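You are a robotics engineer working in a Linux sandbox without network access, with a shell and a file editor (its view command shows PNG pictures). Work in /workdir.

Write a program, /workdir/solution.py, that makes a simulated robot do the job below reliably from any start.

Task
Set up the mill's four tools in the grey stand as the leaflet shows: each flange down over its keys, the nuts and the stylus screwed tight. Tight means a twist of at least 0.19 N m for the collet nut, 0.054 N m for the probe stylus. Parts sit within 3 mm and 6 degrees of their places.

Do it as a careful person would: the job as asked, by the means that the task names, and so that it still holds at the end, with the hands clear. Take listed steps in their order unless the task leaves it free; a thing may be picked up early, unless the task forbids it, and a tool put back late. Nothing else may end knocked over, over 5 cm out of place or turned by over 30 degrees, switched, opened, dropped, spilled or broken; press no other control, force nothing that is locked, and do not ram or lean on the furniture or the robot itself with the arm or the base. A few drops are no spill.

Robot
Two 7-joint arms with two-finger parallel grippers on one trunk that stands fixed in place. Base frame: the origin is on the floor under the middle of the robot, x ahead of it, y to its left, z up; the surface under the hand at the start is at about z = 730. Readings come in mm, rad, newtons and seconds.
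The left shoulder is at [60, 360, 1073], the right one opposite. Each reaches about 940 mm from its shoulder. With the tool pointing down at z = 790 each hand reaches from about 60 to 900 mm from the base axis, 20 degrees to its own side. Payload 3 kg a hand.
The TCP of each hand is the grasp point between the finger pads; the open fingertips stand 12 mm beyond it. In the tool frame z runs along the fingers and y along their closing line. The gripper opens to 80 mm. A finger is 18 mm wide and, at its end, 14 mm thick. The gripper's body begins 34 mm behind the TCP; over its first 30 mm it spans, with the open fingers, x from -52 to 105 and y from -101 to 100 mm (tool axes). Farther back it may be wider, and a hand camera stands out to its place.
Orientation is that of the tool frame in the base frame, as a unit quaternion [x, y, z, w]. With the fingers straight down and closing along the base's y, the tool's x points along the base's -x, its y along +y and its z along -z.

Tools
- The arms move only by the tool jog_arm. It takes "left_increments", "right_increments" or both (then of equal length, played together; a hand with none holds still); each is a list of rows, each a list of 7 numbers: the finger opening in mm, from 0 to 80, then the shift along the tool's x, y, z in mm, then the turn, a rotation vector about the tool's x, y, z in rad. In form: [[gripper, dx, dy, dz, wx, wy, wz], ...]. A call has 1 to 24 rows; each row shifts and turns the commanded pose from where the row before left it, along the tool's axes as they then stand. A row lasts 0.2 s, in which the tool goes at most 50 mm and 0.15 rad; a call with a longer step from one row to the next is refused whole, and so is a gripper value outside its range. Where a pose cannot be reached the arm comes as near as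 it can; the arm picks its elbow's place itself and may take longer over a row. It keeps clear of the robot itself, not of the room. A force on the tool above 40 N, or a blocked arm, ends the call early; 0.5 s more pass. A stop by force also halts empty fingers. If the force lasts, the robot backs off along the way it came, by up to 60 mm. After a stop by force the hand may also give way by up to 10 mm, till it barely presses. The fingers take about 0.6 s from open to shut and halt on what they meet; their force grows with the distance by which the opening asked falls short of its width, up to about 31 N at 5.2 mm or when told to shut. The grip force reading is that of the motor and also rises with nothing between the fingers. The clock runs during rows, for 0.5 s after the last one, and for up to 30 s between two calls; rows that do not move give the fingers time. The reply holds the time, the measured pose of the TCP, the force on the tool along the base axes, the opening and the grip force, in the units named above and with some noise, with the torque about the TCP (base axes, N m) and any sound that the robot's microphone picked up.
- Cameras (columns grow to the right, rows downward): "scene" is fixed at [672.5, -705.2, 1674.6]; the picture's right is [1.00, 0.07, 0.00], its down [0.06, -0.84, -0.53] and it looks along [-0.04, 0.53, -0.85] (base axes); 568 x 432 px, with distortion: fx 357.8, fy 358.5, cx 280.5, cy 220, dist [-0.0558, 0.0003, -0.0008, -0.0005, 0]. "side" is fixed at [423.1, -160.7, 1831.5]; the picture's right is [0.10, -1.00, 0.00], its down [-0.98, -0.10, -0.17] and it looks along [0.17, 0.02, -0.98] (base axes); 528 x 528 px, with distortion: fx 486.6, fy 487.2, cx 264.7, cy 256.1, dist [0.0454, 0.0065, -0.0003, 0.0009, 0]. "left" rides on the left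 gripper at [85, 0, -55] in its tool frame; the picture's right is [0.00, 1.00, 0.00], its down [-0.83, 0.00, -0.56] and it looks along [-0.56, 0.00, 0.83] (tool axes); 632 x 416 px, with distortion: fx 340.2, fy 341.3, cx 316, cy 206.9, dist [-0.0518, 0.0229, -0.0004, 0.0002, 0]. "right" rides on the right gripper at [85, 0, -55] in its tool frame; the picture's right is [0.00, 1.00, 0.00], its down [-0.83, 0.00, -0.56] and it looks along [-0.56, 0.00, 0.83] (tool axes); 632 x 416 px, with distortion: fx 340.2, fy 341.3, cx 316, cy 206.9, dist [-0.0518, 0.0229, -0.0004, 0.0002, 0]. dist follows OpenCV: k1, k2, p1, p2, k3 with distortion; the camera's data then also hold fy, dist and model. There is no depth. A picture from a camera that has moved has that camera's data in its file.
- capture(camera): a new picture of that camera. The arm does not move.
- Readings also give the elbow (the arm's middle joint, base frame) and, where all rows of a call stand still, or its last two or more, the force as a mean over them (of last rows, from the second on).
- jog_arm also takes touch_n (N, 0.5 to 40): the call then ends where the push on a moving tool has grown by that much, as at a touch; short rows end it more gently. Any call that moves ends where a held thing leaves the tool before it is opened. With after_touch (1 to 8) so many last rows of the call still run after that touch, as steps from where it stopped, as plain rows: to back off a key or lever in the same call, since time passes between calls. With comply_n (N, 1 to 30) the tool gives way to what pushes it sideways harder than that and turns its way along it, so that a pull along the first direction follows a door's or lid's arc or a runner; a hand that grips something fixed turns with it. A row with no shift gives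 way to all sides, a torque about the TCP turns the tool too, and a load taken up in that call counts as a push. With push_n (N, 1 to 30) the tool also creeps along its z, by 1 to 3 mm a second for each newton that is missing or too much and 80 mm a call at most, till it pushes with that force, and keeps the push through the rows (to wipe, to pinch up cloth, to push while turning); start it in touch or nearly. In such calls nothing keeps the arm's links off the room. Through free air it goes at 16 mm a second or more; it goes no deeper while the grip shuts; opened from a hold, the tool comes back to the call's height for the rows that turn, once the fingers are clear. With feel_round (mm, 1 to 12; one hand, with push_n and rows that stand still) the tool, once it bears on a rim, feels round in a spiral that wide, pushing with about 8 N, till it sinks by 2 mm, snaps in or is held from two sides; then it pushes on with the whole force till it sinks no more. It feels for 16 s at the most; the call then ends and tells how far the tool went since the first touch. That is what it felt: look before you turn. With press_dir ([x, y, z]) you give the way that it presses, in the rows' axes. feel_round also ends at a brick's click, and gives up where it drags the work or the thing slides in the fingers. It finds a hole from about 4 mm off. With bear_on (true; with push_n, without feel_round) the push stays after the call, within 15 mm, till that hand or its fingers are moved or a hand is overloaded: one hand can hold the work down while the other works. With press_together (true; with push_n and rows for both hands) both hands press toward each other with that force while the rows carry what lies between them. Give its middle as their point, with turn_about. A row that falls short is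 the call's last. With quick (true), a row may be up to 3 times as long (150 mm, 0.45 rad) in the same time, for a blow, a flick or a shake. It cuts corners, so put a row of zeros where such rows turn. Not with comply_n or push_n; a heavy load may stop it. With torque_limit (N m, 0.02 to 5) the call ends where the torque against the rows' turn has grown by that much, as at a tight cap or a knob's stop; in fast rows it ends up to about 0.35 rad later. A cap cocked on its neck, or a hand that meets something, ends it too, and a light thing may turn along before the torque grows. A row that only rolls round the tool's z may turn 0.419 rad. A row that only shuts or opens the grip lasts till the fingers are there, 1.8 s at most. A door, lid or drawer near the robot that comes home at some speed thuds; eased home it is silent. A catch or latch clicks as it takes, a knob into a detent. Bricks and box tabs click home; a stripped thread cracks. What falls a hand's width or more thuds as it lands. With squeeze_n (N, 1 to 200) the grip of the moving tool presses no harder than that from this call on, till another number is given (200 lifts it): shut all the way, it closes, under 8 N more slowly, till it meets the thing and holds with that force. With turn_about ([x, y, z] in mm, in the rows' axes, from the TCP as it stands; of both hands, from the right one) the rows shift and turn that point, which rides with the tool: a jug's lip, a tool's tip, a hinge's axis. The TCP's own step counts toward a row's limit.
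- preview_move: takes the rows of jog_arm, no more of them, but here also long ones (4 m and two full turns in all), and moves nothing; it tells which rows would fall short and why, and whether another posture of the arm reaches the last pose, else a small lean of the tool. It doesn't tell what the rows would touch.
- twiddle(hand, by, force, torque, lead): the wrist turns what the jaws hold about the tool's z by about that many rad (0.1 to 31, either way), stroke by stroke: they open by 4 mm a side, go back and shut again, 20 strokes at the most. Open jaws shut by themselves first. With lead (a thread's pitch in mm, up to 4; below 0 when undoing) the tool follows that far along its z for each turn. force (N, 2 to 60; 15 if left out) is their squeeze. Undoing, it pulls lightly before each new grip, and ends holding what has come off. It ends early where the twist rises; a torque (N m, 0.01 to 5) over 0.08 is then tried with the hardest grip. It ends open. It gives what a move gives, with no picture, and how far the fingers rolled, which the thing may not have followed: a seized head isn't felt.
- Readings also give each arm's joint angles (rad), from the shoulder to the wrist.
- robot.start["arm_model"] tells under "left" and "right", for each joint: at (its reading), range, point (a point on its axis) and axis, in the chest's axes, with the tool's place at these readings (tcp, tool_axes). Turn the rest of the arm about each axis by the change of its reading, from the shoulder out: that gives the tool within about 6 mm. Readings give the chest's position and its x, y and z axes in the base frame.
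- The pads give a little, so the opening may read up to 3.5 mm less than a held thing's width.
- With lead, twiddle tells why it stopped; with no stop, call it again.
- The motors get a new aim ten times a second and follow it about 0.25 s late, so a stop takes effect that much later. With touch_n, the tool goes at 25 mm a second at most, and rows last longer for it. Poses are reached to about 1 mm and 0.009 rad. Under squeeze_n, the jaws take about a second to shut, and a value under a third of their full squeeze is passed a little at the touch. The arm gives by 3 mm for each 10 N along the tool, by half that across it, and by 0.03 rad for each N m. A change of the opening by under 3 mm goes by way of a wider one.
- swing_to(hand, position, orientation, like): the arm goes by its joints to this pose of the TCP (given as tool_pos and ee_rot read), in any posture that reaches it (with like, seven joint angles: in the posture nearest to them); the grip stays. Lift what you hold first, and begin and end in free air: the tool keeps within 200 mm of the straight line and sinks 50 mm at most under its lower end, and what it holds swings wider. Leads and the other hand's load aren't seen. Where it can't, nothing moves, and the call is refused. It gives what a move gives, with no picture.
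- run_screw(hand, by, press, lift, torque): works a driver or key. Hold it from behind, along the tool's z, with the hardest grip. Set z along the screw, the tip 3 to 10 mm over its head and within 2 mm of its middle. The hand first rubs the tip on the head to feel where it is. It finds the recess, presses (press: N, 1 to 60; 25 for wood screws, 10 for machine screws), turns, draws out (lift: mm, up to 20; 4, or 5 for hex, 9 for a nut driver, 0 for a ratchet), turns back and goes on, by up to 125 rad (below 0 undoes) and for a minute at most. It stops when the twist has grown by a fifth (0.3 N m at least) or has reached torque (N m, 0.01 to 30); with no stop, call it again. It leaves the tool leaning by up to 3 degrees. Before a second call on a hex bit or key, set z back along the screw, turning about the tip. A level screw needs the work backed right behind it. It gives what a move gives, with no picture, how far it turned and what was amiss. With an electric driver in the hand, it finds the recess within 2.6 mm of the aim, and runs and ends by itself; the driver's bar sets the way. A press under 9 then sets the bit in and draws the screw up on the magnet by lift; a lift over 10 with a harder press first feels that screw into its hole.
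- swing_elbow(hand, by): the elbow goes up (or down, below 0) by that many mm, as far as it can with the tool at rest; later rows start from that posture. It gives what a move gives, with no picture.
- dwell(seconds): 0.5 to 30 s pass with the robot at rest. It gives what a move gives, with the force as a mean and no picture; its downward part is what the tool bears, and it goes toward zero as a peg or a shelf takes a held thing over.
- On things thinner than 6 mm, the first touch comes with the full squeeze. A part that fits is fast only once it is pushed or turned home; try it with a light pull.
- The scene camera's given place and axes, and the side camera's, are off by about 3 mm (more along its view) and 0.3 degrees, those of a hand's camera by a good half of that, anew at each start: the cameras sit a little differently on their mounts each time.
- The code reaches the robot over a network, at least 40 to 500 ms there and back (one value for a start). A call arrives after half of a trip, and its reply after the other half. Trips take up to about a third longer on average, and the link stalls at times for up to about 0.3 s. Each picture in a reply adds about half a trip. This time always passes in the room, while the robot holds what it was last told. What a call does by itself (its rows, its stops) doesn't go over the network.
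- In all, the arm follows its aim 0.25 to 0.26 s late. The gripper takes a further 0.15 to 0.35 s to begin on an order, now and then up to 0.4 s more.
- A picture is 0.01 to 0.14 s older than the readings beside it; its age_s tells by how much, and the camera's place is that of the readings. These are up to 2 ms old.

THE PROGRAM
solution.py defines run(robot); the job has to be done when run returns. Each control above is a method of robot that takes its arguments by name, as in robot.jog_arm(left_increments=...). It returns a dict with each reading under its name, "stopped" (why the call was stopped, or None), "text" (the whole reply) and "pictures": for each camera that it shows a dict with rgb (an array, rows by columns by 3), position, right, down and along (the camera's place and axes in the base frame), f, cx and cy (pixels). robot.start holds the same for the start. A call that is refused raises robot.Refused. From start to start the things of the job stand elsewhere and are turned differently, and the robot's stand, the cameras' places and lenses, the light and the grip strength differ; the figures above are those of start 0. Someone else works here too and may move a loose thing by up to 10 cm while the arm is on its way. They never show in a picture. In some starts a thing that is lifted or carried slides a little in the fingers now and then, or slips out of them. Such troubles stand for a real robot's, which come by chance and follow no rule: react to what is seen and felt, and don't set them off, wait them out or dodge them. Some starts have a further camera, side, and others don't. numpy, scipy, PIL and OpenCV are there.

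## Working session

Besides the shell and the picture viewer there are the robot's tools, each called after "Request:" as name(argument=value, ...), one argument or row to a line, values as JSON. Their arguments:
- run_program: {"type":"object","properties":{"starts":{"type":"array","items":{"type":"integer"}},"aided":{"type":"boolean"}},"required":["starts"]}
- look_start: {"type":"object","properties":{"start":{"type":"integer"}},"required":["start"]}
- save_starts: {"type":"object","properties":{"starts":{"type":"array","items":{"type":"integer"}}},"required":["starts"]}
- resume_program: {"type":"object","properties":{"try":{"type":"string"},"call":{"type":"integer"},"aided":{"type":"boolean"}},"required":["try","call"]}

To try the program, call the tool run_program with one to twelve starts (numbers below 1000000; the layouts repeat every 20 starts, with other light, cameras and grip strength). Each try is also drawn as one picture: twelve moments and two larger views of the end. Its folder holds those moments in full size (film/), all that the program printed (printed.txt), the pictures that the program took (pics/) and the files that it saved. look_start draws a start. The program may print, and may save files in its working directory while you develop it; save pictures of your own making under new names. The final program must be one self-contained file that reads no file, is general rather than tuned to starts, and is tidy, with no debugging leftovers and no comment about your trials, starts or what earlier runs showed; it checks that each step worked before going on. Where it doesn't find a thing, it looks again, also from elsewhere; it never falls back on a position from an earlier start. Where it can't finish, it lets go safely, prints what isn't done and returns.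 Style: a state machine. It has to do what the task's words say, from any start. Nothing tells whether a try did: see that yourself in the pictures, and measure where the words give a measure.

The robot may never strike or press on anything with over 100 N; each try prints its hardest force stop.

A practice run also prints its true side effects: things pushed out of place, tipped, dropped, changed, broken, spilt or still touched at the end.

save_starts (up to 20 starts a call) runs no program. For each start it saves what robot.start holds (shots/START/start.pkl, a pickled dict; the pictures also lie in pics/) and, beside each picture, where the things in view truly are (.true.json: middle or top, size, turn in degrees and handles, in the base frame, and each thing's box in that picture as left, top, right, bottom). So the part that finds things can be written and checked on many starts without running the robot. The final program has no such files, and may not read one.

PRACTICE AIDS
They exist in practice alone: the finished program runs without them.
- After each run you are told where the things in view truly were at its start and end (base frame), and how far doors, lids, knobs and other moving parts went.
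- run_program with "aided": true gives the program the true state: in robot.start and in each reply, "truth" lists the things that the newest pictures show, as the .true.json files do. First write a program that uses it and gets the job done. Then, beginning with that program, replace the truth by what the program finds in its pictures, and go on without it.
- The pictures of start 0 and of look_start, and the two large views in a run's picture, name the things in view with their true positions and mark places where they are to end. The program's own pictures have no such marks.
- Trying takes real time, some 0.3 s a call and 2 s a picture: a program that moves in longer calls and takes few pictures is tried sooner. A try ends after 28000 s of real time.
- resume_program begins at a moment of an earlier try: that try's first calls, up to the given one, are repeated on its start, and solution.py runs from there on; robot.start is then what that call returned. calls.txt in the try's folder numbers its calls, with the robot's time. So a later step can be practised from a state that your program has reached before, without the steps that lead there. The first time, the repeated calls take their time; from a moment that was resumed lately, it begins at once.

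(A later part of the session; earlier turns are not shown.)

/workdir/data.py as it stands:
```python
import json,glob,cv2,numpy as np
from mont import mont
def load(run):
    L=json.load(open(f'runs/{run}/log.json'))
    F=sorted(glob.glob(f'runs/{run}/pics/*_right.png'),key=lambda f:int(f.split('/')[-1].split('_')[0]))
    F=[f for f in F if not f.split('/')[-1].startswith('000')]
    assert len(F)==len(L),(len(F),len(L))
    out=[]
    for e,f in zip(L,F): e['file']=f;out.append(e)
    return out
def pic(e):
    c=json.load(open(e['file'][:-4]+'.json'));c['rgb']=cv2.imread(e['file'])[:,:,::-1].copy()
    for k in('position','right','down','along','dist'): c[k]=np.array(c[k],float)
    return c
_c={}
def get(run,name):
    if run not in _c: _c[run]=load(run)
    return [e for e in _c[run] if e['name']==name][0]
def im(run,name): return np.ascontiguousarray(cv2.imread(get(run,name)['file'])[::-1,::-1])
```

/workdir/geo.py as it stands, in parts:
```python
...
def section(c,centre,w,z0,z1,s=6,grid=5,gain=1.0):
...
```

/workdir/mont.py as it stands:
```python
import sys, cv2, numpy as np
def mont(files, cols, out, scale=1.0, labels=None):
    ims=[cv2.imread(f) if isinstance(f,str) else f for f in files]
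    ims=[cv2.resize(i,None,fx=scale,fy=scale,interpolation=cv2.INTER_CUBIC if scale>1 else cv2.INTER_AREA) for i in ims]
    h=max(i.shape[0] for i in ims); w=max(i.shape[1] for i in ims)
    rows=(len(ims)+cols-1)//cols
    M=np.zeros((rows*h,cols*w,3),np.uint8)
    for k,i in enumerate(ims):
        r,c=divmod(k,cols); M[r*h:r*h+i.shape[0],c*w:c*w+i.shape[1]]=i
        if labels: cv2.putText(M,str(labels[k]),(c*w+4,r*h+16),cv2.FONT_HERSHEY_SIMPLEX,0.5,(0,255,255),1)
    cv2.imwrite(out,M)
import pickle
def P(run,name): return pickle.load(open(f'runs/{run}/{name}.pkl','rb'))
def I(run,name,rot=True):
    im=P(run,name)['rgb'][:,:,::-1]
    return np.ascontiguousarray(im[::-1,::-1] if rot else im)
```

```bash
cd /workdir && ls shots/0 shots/0/pics && cat shots/0/pics/000_right.true.json | head -c 6000; ls runs 2>/dev/null | head -50
```

```text
shots/0:
pics
start.pkl

shots/0/pics:
000_left.json
000_left.png
000_left.true.json
000_right.json
000_right.png
000_right.true.json
000_scene.json
000_scene.png
000_scene.true.json
000_side.json
000_side.png
000_side.true.json
{"time_s": 0.0, "things": [{"name": "collet chuck", "centre": [559.0, 173.0, 808.0], "size": [61.0, 62.0, 147.0], "yaw": -65.0, "tilt": 0, "foot_top_z": [735.0, 882.0]}, {"name": "large collet", "centre": [547.0, -512.0, 763.0], "size": [25.0, 25.0, 35.0], "yaw": -90.0, "tilt": 0, "foot_top_z": [746.0, 781.0], "box": [41, 122, 79, 152]}, {"name": "end mill", "centre": [667.0, -446.0, 771.0], "size": [16.0, 16.0, 74.0], "yaw": -90.0, "tilt": 0, "foot_top_z": [734.0, 808.0], "box": [131, 216, 163, 256]}, {"name": "collet chuck", "centre": [559.0, 91.0, 808.0], "size": [61.0, 62.0, 147.0], "yaw": -125.0, "tilt": 0, "foot_top_z": [735.0, 882.0]}, {"name": "medium collet", "centre": [547.0, -570.0, 763.0], "size":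 [25.0, 25.0, 35.0], "yaw": -90.0, "tilt": 0, "foot_top_z": [746.0, 781.0], "box": [-4, 122, 27, 152]}, {"name": "chamfer mill", "centre": [667.0, -490.0, 769.0], "size": [12.0, 12.0, 70.0], "yaw": -90.0, "tilt": 0, "foot_top_z": [734.0, 804.0], "box": [99, 217, 128, 249]}, {"name": "collet chuck", "centre": [641.0, 91.0, 808.0], "size": [61.0, 62.0, 147.0], "yaw": -30.0, "tilt": 0, "foot_top_z": [735.0, 882.0], "box": [596, 220, 636, 279]}, {"name": "small collet", "centre": [547.0, -454.0, 763.0], "size": [25.0, 25.0, 35.0], "yaw": -90.0, "tilt": 0, "foot_top_z": [746.0, 781.0], "box": [97, 121, 131, 151]}, {"name": "twist drill", "centre": [667.0, -534.0, 774.0], "size": [8.0, 8.0, 80.0], "yaw": -90.0, "tilt": 0, "foot_top_z": [734.0, 814.0], "box": [58, 218, 93, 254]}, {"name": "touch probe", "centre": [641.0, 173.0, 818.0], "size": [61.0, 62.0, 166.0], "yaw": -75.0, "tilt": 0, "foot_top_z": [735.0, 901.0]}, {"name": "collet nut", "centre": [602.0, -449.0, 766.0], "size": [42.0, 42.0, 25.0], "yaw": -93.0, "tilt": 0, "foot_top_z": [754.0, 779.0], "box": [111, 161, 157, 202]}, {"name": "collet nut", "centre": [596.0, -516.0, 766.0], "size": [42.0, 42.0, 25.0], "yaw": -90.0, "tilt": 0, "foot_top_z": [754.0, 779.0], "box": [50, 156, 100, 198]}, {"name": "collet nut", "centre": [607.0, -576.0, 766.0], "size": [42.0, 42.0, 25.0], "yaw": -90.0, "tilt": 0, "foot_top_z": [754.0, 779.0], "box": [2, 164, 54, 205]}, {"name": "probe stylus", "centre": [667.0, -578.0, 771.0], "size": [14.0, 14.0, 49.0], "yaw": -90.0, "tilt": 0, "foot_top_z": [747.0, 796.0], "box": [31, 217, 60, 243]}, {"name": "toe strap", "centre": [581.0, 433.0, 737.0], "size": [100.0, 30.0, 14.0], "yaw": 3.0, "tilt": 0, "foot_top_z": [730.0, 744.0]}, {"name": "setting block", "centre": [730.0, 418.0, 748.0], "size":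 [42.0, 22.0, 32.0], "yaw": 0.0, "tilt": 0, "foot_top_z": [732.0, 764.0]}]}002_start6
003_start0
004_start0
005_start0
006_start0
007_start0
008_start0
009_start11
009_start6
010_start0
011_start1
011_start2
011_start3
011_start4
011_start5
011_start7
012_start1
012_start10
012_start12
012_start13
012_start7
012_start8
012_start9
```

View /workdir/start0/pics/000_scene.png

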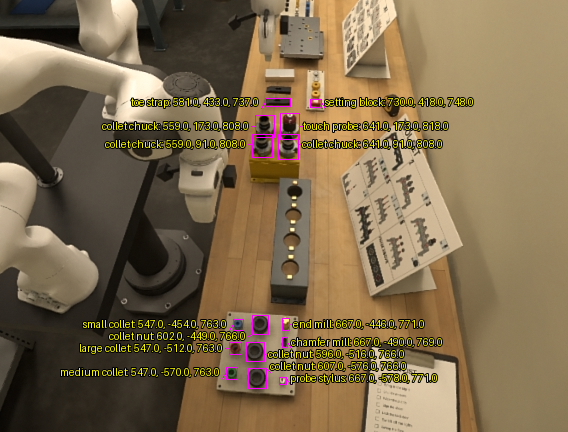

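```bash
cd /workdir && python -c "
from data import *
r='011_start1'
print([e['name'] for e in load(r)])
mont([im(r,n) for n in ['S0','S1','S2','R0','R1','T0']],2,'v/a.png',1.3,['S0','S1','S2','R0','R1','T0'])
mont([im(r,n) for n in ['C0','C1','C2','C3','T1','H0_pre']],2,'v/b.png',1.3,['C0','C1','C2','C3','T1','H0_pre'])
"; cat runs/011_start1/pics/*_right.json | head -c 600; python - <<'E'
import pickle
s=pickle.load(open('/workdir/shots/0/start.pkl','rb'))
print(s.keys()); print({k:type(v) for k,v in s['pictures']['right'].items()}); print(s['text'][:1500])
E
```

```text
['S0', 'S1', 'S2', 'R0', 'R1', 'C0', 'C1', 'C2', 'C3', 'H0_pre', 'H0_held', 'H0_keys', 'H0_put', 'H1_pre', 'H1_held', 'H1_put', 'H2_pre', 'H2_held', 'H2_keys', 'H2_put', 'H3_pre', 'H3_held', 'H3_put', 'T0', 'T1', 'K0_pre', 'K0_held', 'K0_put', 'K1_pre', 'K1_held', 'K1_put', 'K2_pre', 'K2_held', 'K2_put', 'M0_pre', 'M0_held', 'M0_put', 'M1_pre', 'M1_held', 'M1_put', 'M2_pre', 'M2_held', 'M2_put', 'N0_pre', 'N0_held', 'N0_start', 'nut0_s0', 'nut0_s3', 'N0_tight', 'N0_put', 'N1_pre', 'N1_held', 'N1_start', 'nut1_s0', 'nut1_s3', 'nut1_s6', 'nut1_s9', 'N1_tight', 'N1_put', 'N2_pre', 'N2_held', 'N2_start', 'nut2_s0', 'lean0', 'lean3', 'lean6', 'lean9', 'lean12', 'lean15', 'lean16', 'Y_pre', 'Y_held', 'Y_start', 'stylus3_s0', 'Y_tight', 'end']
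{"position": [425.6, -212.1, 1095.1], "right": [-0.0006, 1.0, -0.0004], "down": [0.8267, 0.0007, 0.5625], "along": [0.5625, -0.0001, -0.8267], "f": 340.2, "cx": 316.0, "cy": 206.9, "fy": 341.3, "dist": [-0.0518, 0.0229, -0.0004, 0.0002, 0], "model": "radial", "age_s": 0.114}{"position": [537.6, -477.8, 1180.2], "right": [-0.0044, 1.0, -0.0014], "down": [0.9688, 0.0046, 0.2479], "along": [0.2479, -0.0002, -0.9688], "f": 340.2, "cx": 316.0, "cy": 206.9, "fy": 341.3, "dist": [-0.0518, 0.0229, -0.0004, 0.0002, 0], "model": "radial", "age_s": 0.138}{"position": [538.2, -182.1, 1181.7], "right": [-0dict_keys(['stopped', 'text', 'clock', 'left_tool_pos', 'left_ee_rot', 'left_force', 'left_ft_torque', 'left_opening', 'left_finger_force', 'left_joint angles', 'left_elbow', 'right_tool_pos', 'right_ee_rot', 'right_force', 'right_ft_torque', 'right_opening', 'right_finger_force', 'right_joint angles', 'right_elbow', 'chest position', 'chest axes', 'pictures', 'arm_model'])
{'position': <class 'numpy.ndarray'>, 'right': <class 'numpy.ndarray'>, 'down': <class 'numpy.ndarray'>, 'along': <class 'numpy.ndarray'>, 'f': <class 'float'>, 'cx': <class 'float'>, 'cy': <class 'float'>, 'fy': <class 'float'>, 'dist': <class 'numpy.ndarray'>, 'model': <class 'str'>, 'age_s': <class 'float'>, 'rgb': <class 'numpy.ndarray'>}
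clock: 0.0
left_tool_pos: [577.2, 238.5, 1089.9]
left_ee_rot: [0.0, 1.0, 0.0, 0.0]
left_force: [-0.2, -0.1, 0.7]
left_ft_torque: [-0.01, -0.08, 0.04]
left_opening: 80.1
left_finger_force: 0.0
left_joint angles: [0.106, -0.063, 0.122, 2.093, 0.009, 1.11, 0.225]
left_elbow: [120.5, 341.9, 1393.0]
right_tool_pos: [496.6, -247.0, 1039.2]
right_ee_rot: [0.0, 1.0, 0.0, 0.0]
right_force: [0.1, -0.7, 0.4]
right_ft_torque: [0.02, -0.01, -0.02]
right_opening: 79.7
right_finger_force: 0.0
right_joint angles: [0.119, -0.255, 0.131, 2.435, 0.04, 0.958, 0.222]
right_elbow: [59.9, -350.3, 1398.0]
chest position: [-0.1, 0.0, 1073.0]
chest axes: [[1.0, 0.0004, 0.0], [-0.0004, 1.0, 0.0], [0.0, 0.0, 1.0]]
```

View /workdir/v/a.png

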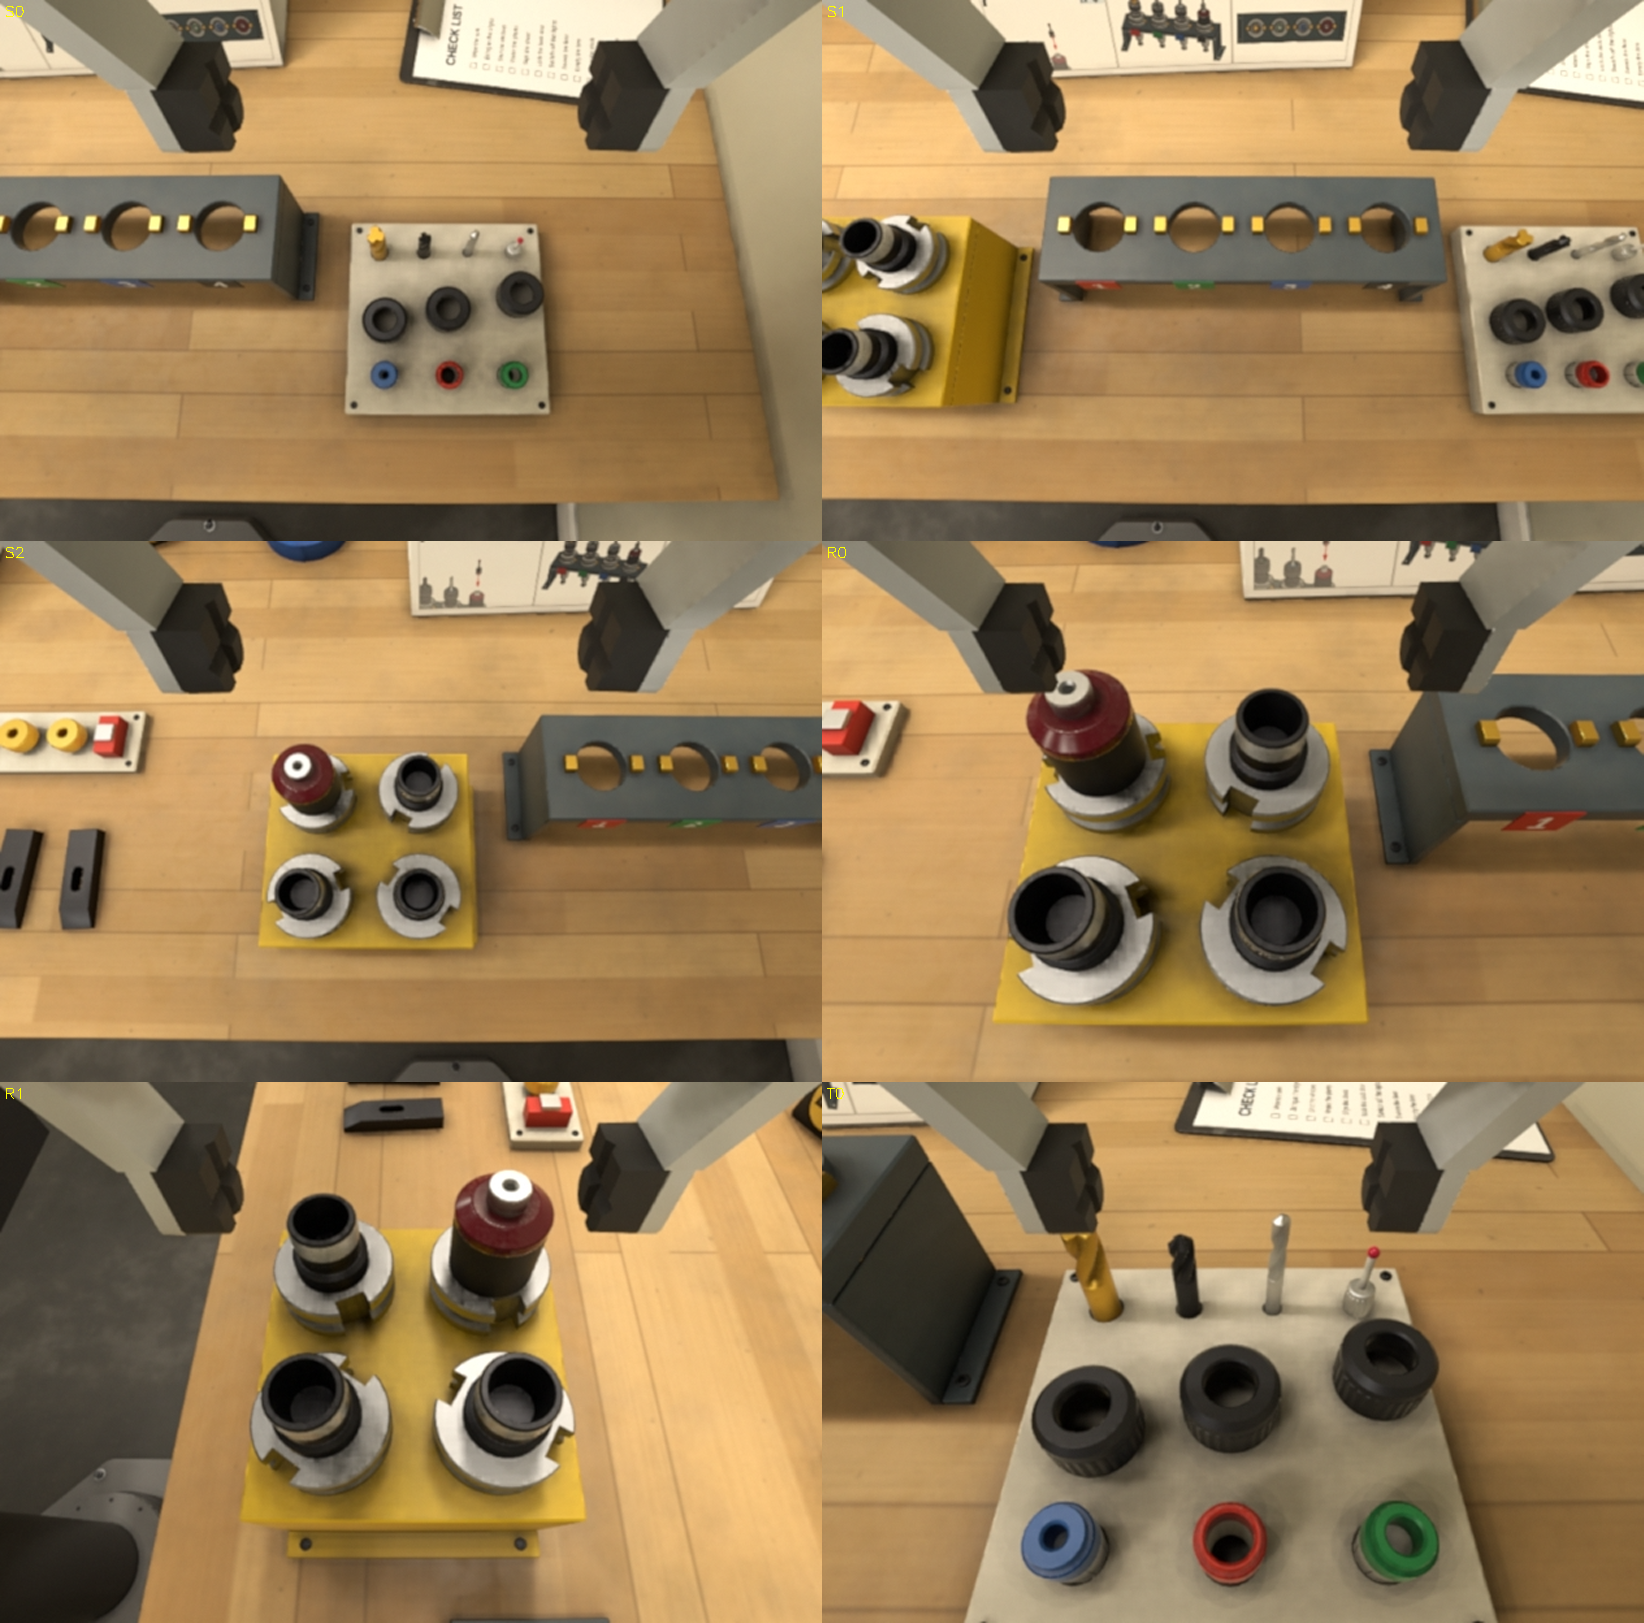

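View /workdir/v/b.png

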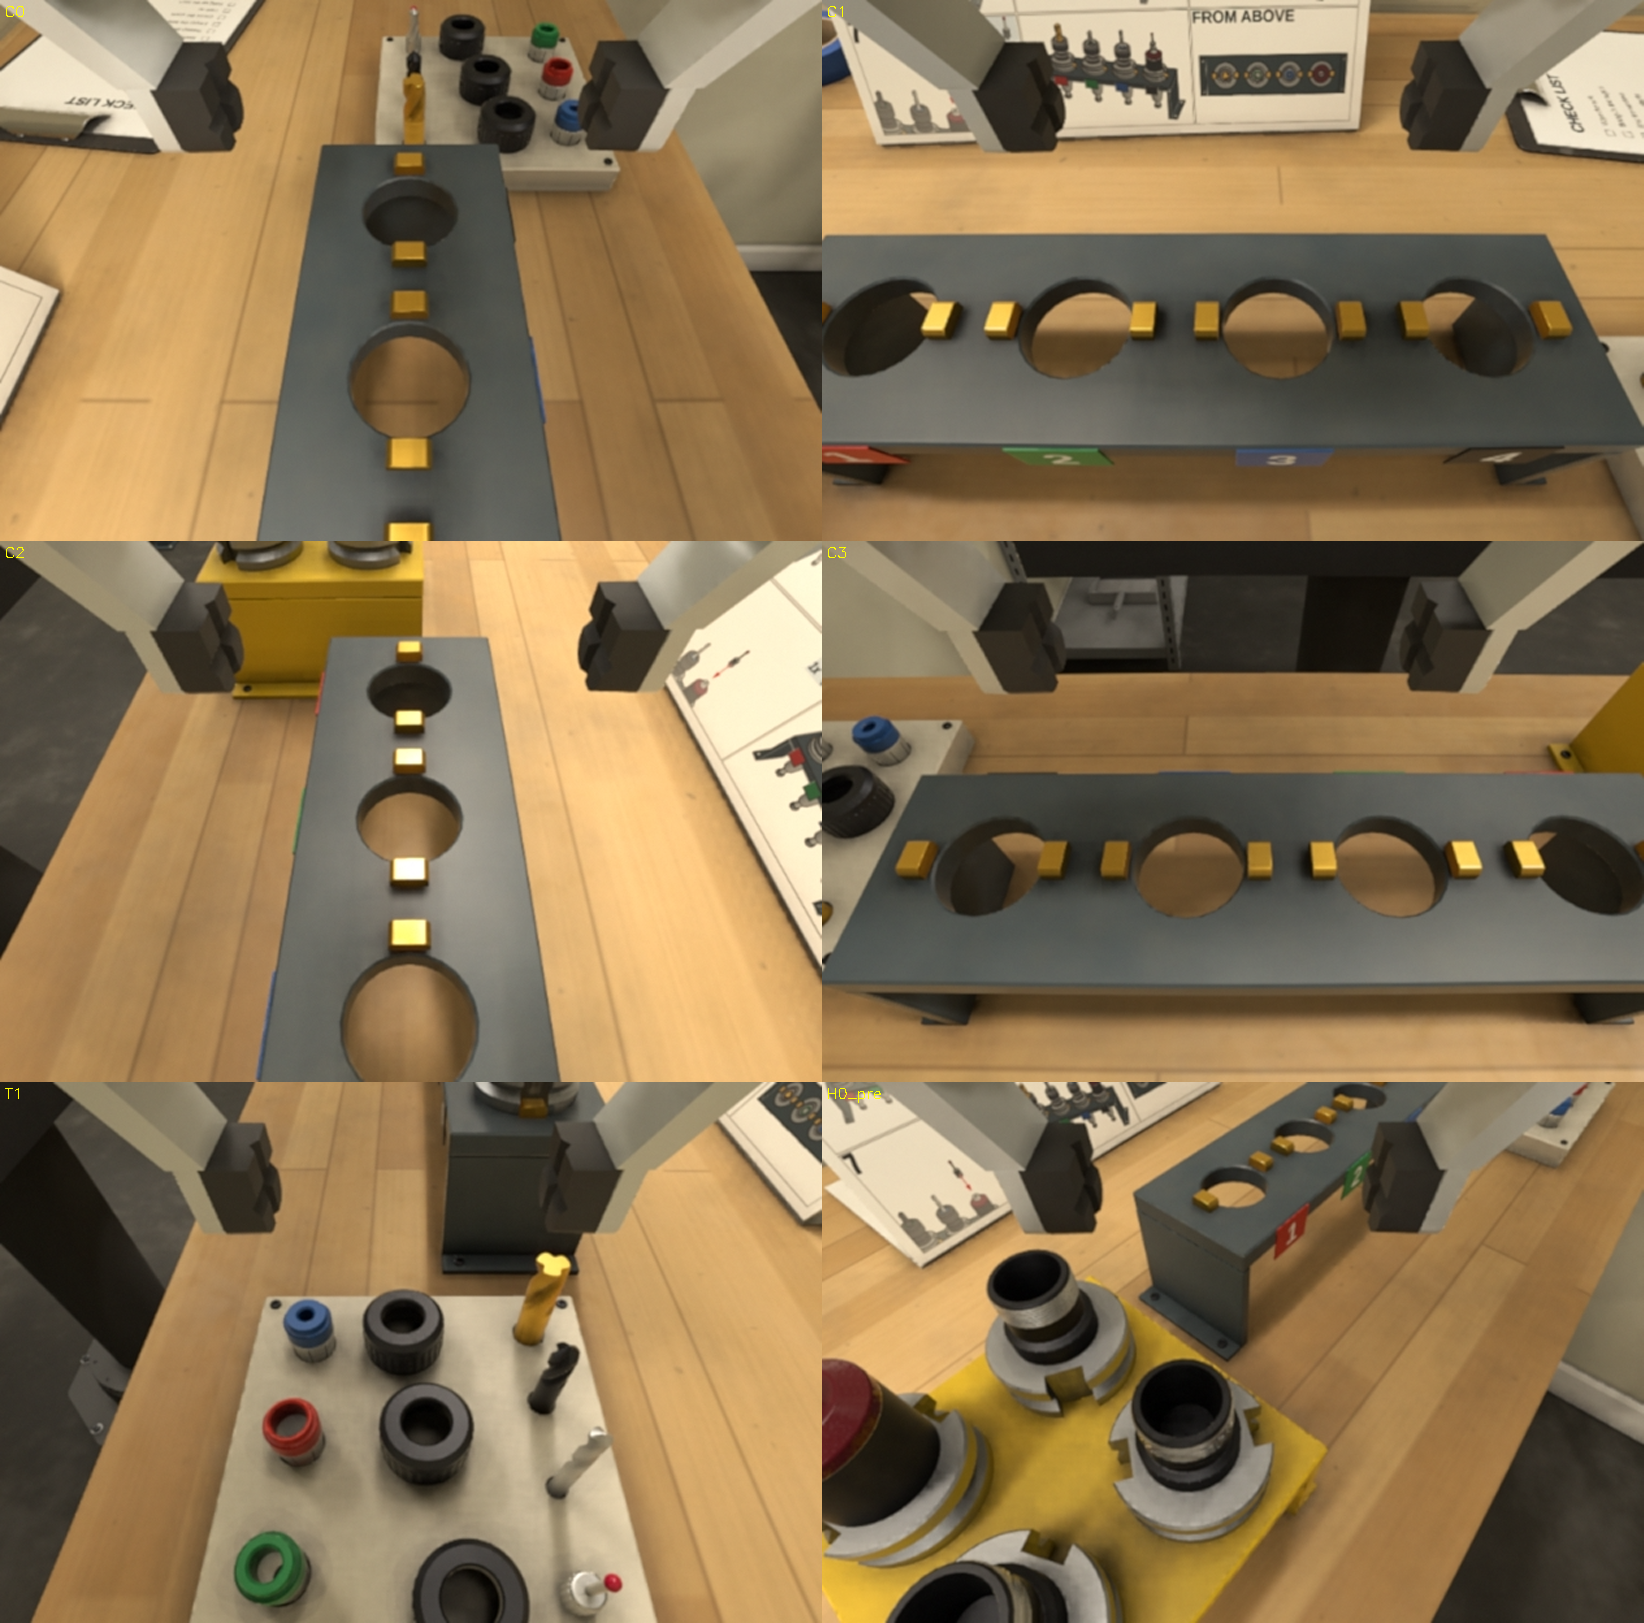

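```bash
cd /workdir && python -c "
from data import *
r='012_start8'
print([e['name'] for e in load(r)])
for n in ['all0','all1','all2','all3']:
    e=get(r,n);print(n,e['tool'],e['yaw'],e['pitch'])
N=[e['name'] for e in load(r)]
mont([im(r,n) for n in ['all0','all1','all2','all3']]+[im(r,n) for n in N if 'far' in n][:8],3,'v/a.png',1.0,['all0','all1','all2','all3']+[n for n in N if 'far' in n][:8])
"; grep -n "LOST" -B4 runs/011_*/printed.txt | cut -c1-260 | head -60
```

```text
['x', 'D0_far0', 'D1_far0', 'D2_far0', 'D3_far0', 'D4_far0', 'D5_far0', 'D6_far0', 'D7_far0', 'D8_far0', 'D9_far0', 'all0', 'all1', 'all2', 'all3', 'DH0_far0', 'DH1_far0', 'DH2_far0', 'DH3_far0']
all0 [519.1, -600.3, 960.1] 0.0 -10.0
all1 [519.8, -400.5, 959.6] 0.0 -10.0
all2 [520.3, -199.4, 959.6] 0.0 -10.0
all3 [521.7, 0.4, 959.1] 0.0 -10.0
runs/011_start2/printed.txt-50-  90.9 fix [640.7  91.3 950.8] err [-0.3  0.3  0.8] [-1. -3.  0.] yaw 45 F [0.1, -0.1, -0.6] T [0.0, 0.02, 0.01] op 62.5 j7 -0.016 
runs/011_start2/printed.txt-51-  94.6 go [640.7  90.2 876.5] err [-0.3 -0.8  0.5] [-1. -3.  0.] yaw 45 F [0.5, -0.4, -0.4] T [0.02, -0.04, -0.02] op 62.5 j7 -0.005 
runs/011_start2/printed.txt-52-  95.9 grip 0 [640.6  90.5 876.7] err [-0.4 -0.5  0.7] [ 1. -2.  0.] yaw 45 F [-2.1, 0.0, 0.7] T [-0.18, -0.12, 0.0] op 30.6 j7 -0.005 
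runs/011_start2/printed.txt-53-  98.1 lift [ 640.4   90.6 1037. ] err [-0.6 -0.4  2. ] [ 3. -7.  0.] yaw 45 F [0.5, -0.4, -0.1] T [-0.01, 0.06, 0.01] op 0.0 j7 -0.035 ['stopped in row 6 (right hand): the held thing left the tool; the commanded pose is now the 
runs/011_start2/printed.txt:54:LOST (2, 641)
--
runs/011_start4/printed.txt-146- 225.5 fix [ 667.  -445.9  857.9] err [ 0.   0.1 -0.1] [-0.  4.  0.] yaw 60 F [0.7, 0.1, -0.3] T [-0.02, 0.0, -0.01] op 30.4 j7 -1.089 
runs/011_start4/printed.txt-147- 228.6 go [ 668.6 -446.1  796.6] err [ 1.6 -0.1 -1.4] [-0.  4.  0.] yaw 60 F [0.5, 0.1, -0.3] T [0.01, 0.01, -0.03] op 30.4 j7 -1.068 
runs/011_start4/printed.txt-148- 229.8 grip 0 [ 668.3 -445.9  796.5] err [ 1.3  0.1 -1.5] [-0.  4.  0.] yaw 60 F [0.7, 0.5, -0.1] T [0.01, -0.01, -0.02] op 15.6 j7 -1.068 
runs/011_start4/printed.txt-149- 230.8 lift [ 668.2 -445.8  822.4] err [ 1.2  0.2 -0.6] [-0.  4.  0.] yaw 60 F [0.7, 0.3, -0.1] T [0.05, 0.04, 0.02] op 0.3 j7 -1.077 
runs/011_start4/printed.txt:150:LOST ('M0', 'end mill')
--
runs/011_start5/printed.txt-102- 166.1 go [ 547.2 -569.4  779.8] err [ 0.2  0.6 -1.2] [ 4. -2.  6.] yaw 0 F [-0.6, -0.7, -0.2] T [0.04, 0.03, -0.01] op 39.3 j7 -0.482 
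runs/011_start5/printed.txt-103- 167.3 grip 0 [ 547.1 -569.4  779.8] err [ 0.1  0.6 -1.2] [ 4. -2.  6.] yaw 0 F [-0.6, -0.7, -0.1] T [0.01, 0.01, 0.04] op 24.1 j7 -0.482 
runs/011_start5/printed.txt-104- 168.3 lift [ 547.2 -569.9  804.8] err [ 0.2  0.1 -1.2] [ 4. -2.  6.] yaw 0 F [-0.8, -1.2, -1.4] T [0.02, 0.03, 0.03] op 24.1 j7 -0.475 
runs/011_start5/printed.txt-105- 170.4 carry [ 576.3 -471.2  954.4] err [ -93.7 -322.8   29.4] [ 6. -2.  6.] yaw 0 F [-0.2, 0.8, -0.2] T [-0.09, 0.0, 0.01] op 0.0 j7 -0.232 ['heard: thud', 'stopped in row 8 (right hand): the held thing left the tool; the comma
runs/011_start5/printed.txt:106:LOST ('K1', 'medium')
```

View /workdir/v/a.png

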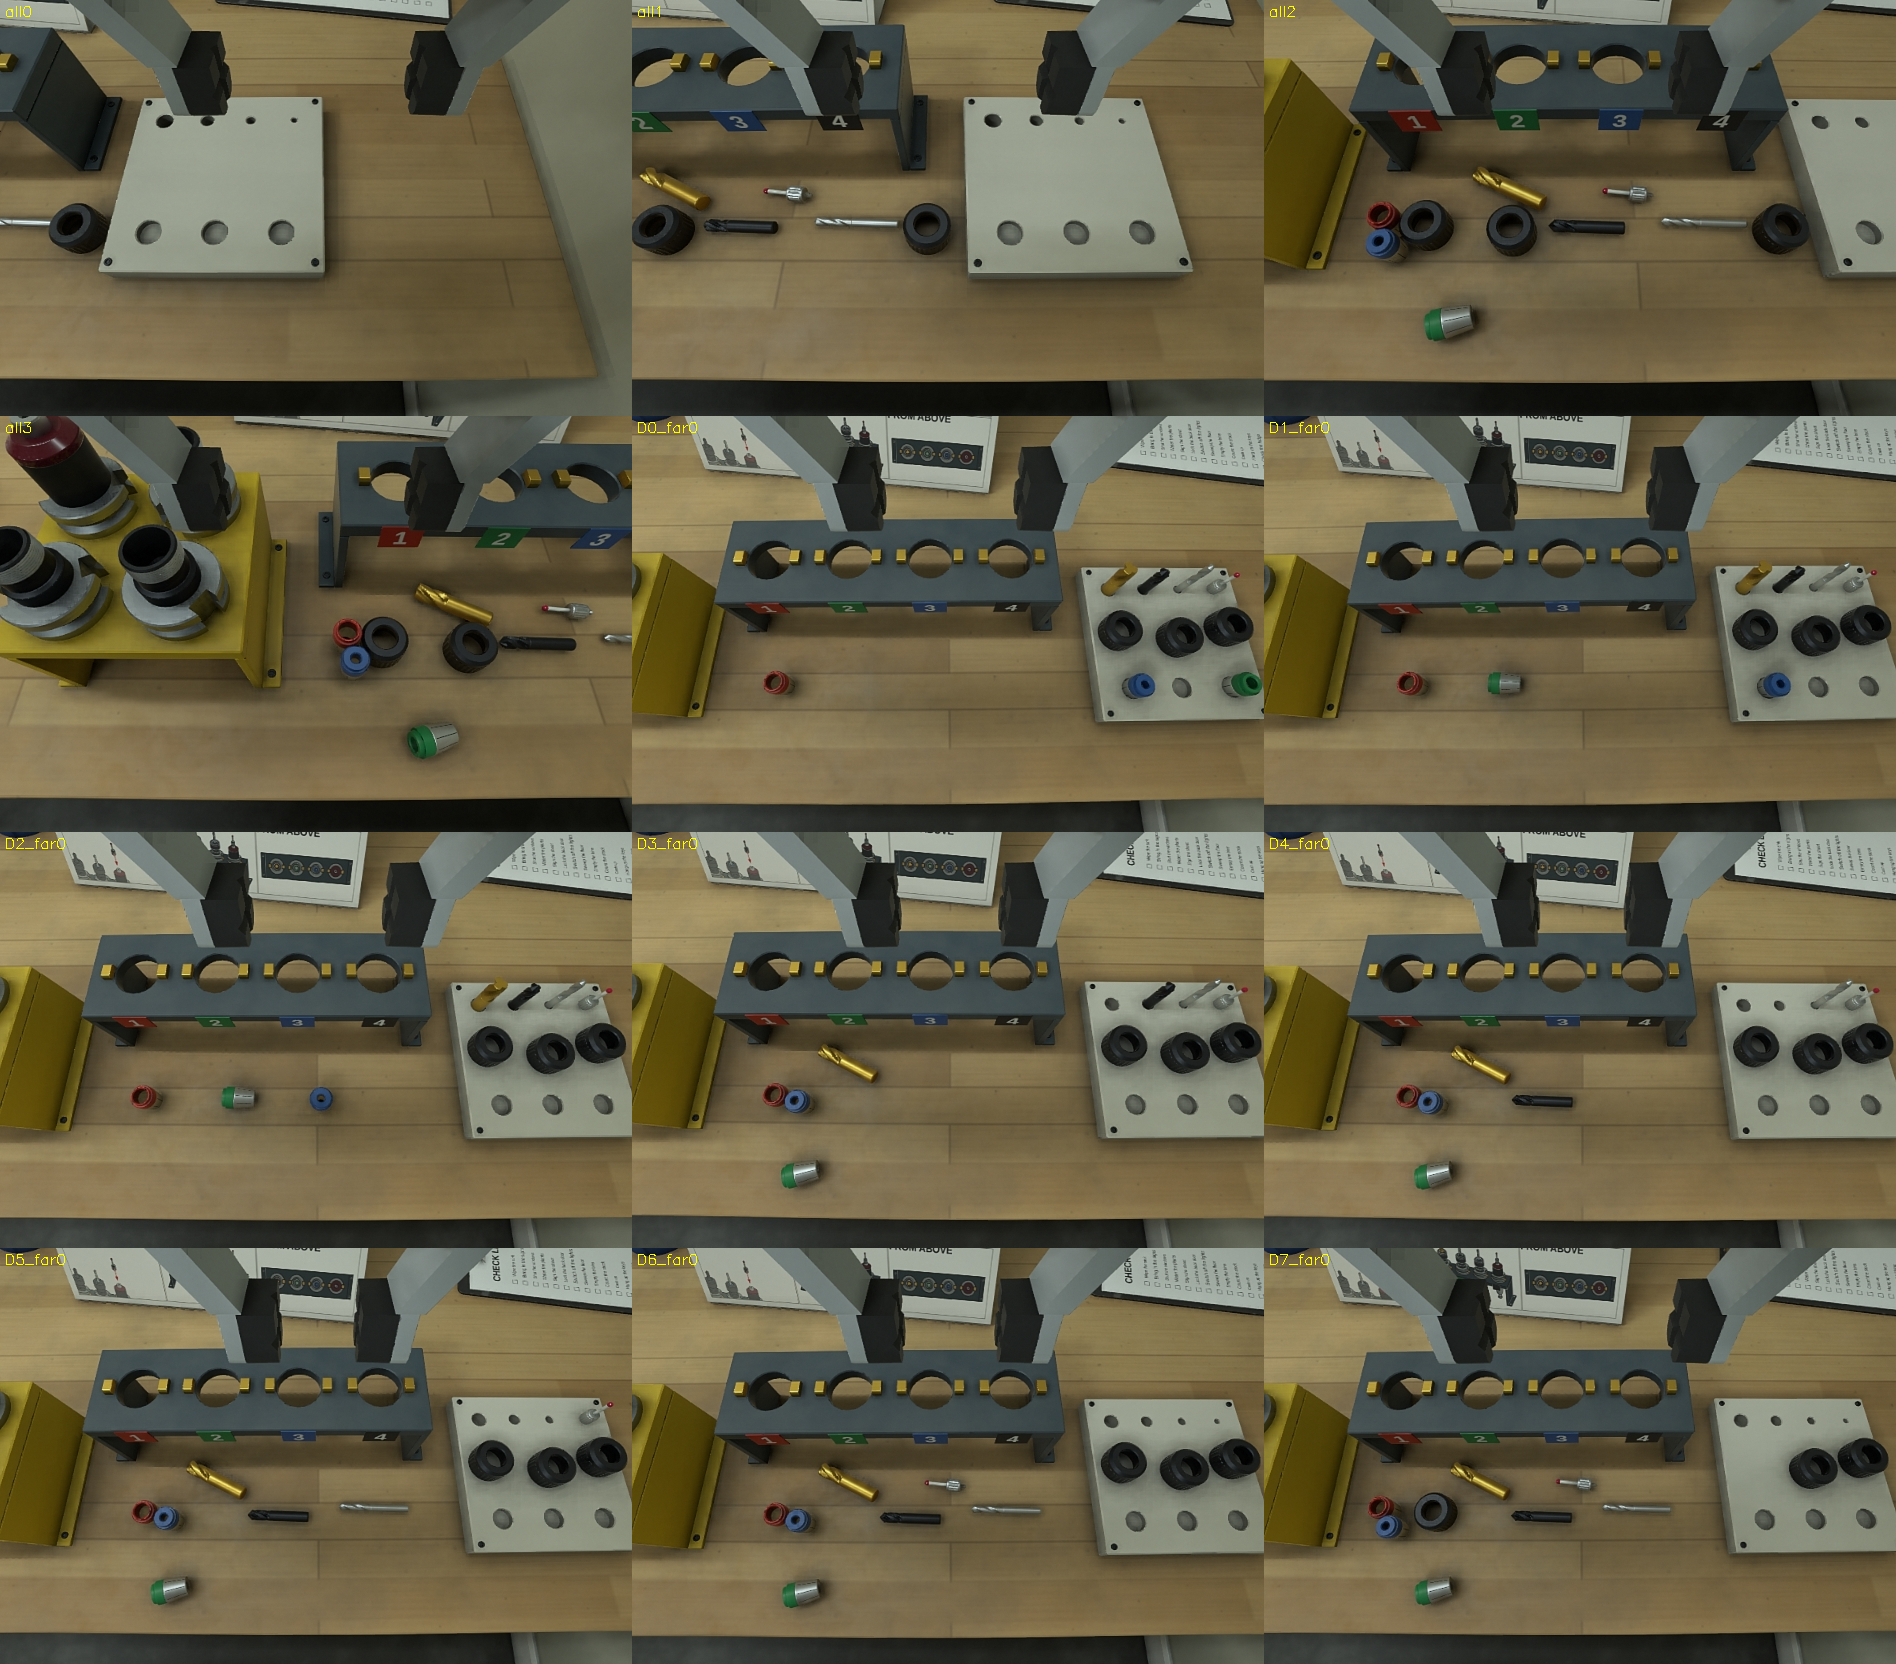

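```bash
cd /workdir && cat > t_sec.py <<'E'
from data import *
from geo import *
r='011_start1'
def sec(name,part,w,z0,z1,s,xy=None):
    e=get(r,name);c=pic(e)
    t=[x for x in e['truth'] if part in x['name']]
    ref=xy or e['tool'][:2]
    t=min(t,key=lambda x:np.hypot(x['centre'][0]-ref[0],x['centre'][1]-ref[1]))
    print(name,t['centre'],t['foot_top_z'])
    b=t['foot_top_z'][0]
    return section(c,t['centre'],w,b+z0,b+z1,s)
L=[sec('H1_held','chuck',40,-10,160,5),sec('H3_held','probe',40,-10,175,5),sec('K1_held','medium',25,-15,45,10),sec('N1_held','nut',30,-25,45,9)]
mont(L,4,'v/a.png')
L=[sec('M0_pre','end mill',16,10,85,10),sec('M1_pre','chamfer',16,10,85,10),sec('M2_pre','drill',16,10,88,10),sec('Y_held','stylus',16,-10,60,10),sec('Y_pre','stylus',16,-5,60,10)]
mont(L,5,'v/b.png')
E
python t_sec.py
```

```text
H1_held [670.0, -148.0, 917.0] [843.0, 991.0]
H3_held [670.0, -312.0, 926.0] [843.0, 1009.0]
K1_held [669.0, -148.0, 912.0] [895.0, 930.0]
N1_held [670.0, -148.0, 964.0] [952.0, 977.0]
M0_pre [667.0, -446.0, 771.0] [734.0, 808.0]
M1_pre [667.0, -490.0, 769.0] [734.0, 804.0]
M2_pre [667.0, -534.0, 774.0] [734.0, 814.0]
Y_held [670.0, -312.0, 932.0] [908.0, 957.0]
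Y_pre [667.0, -578.0, 771.0] [747.0, 796.0]
```

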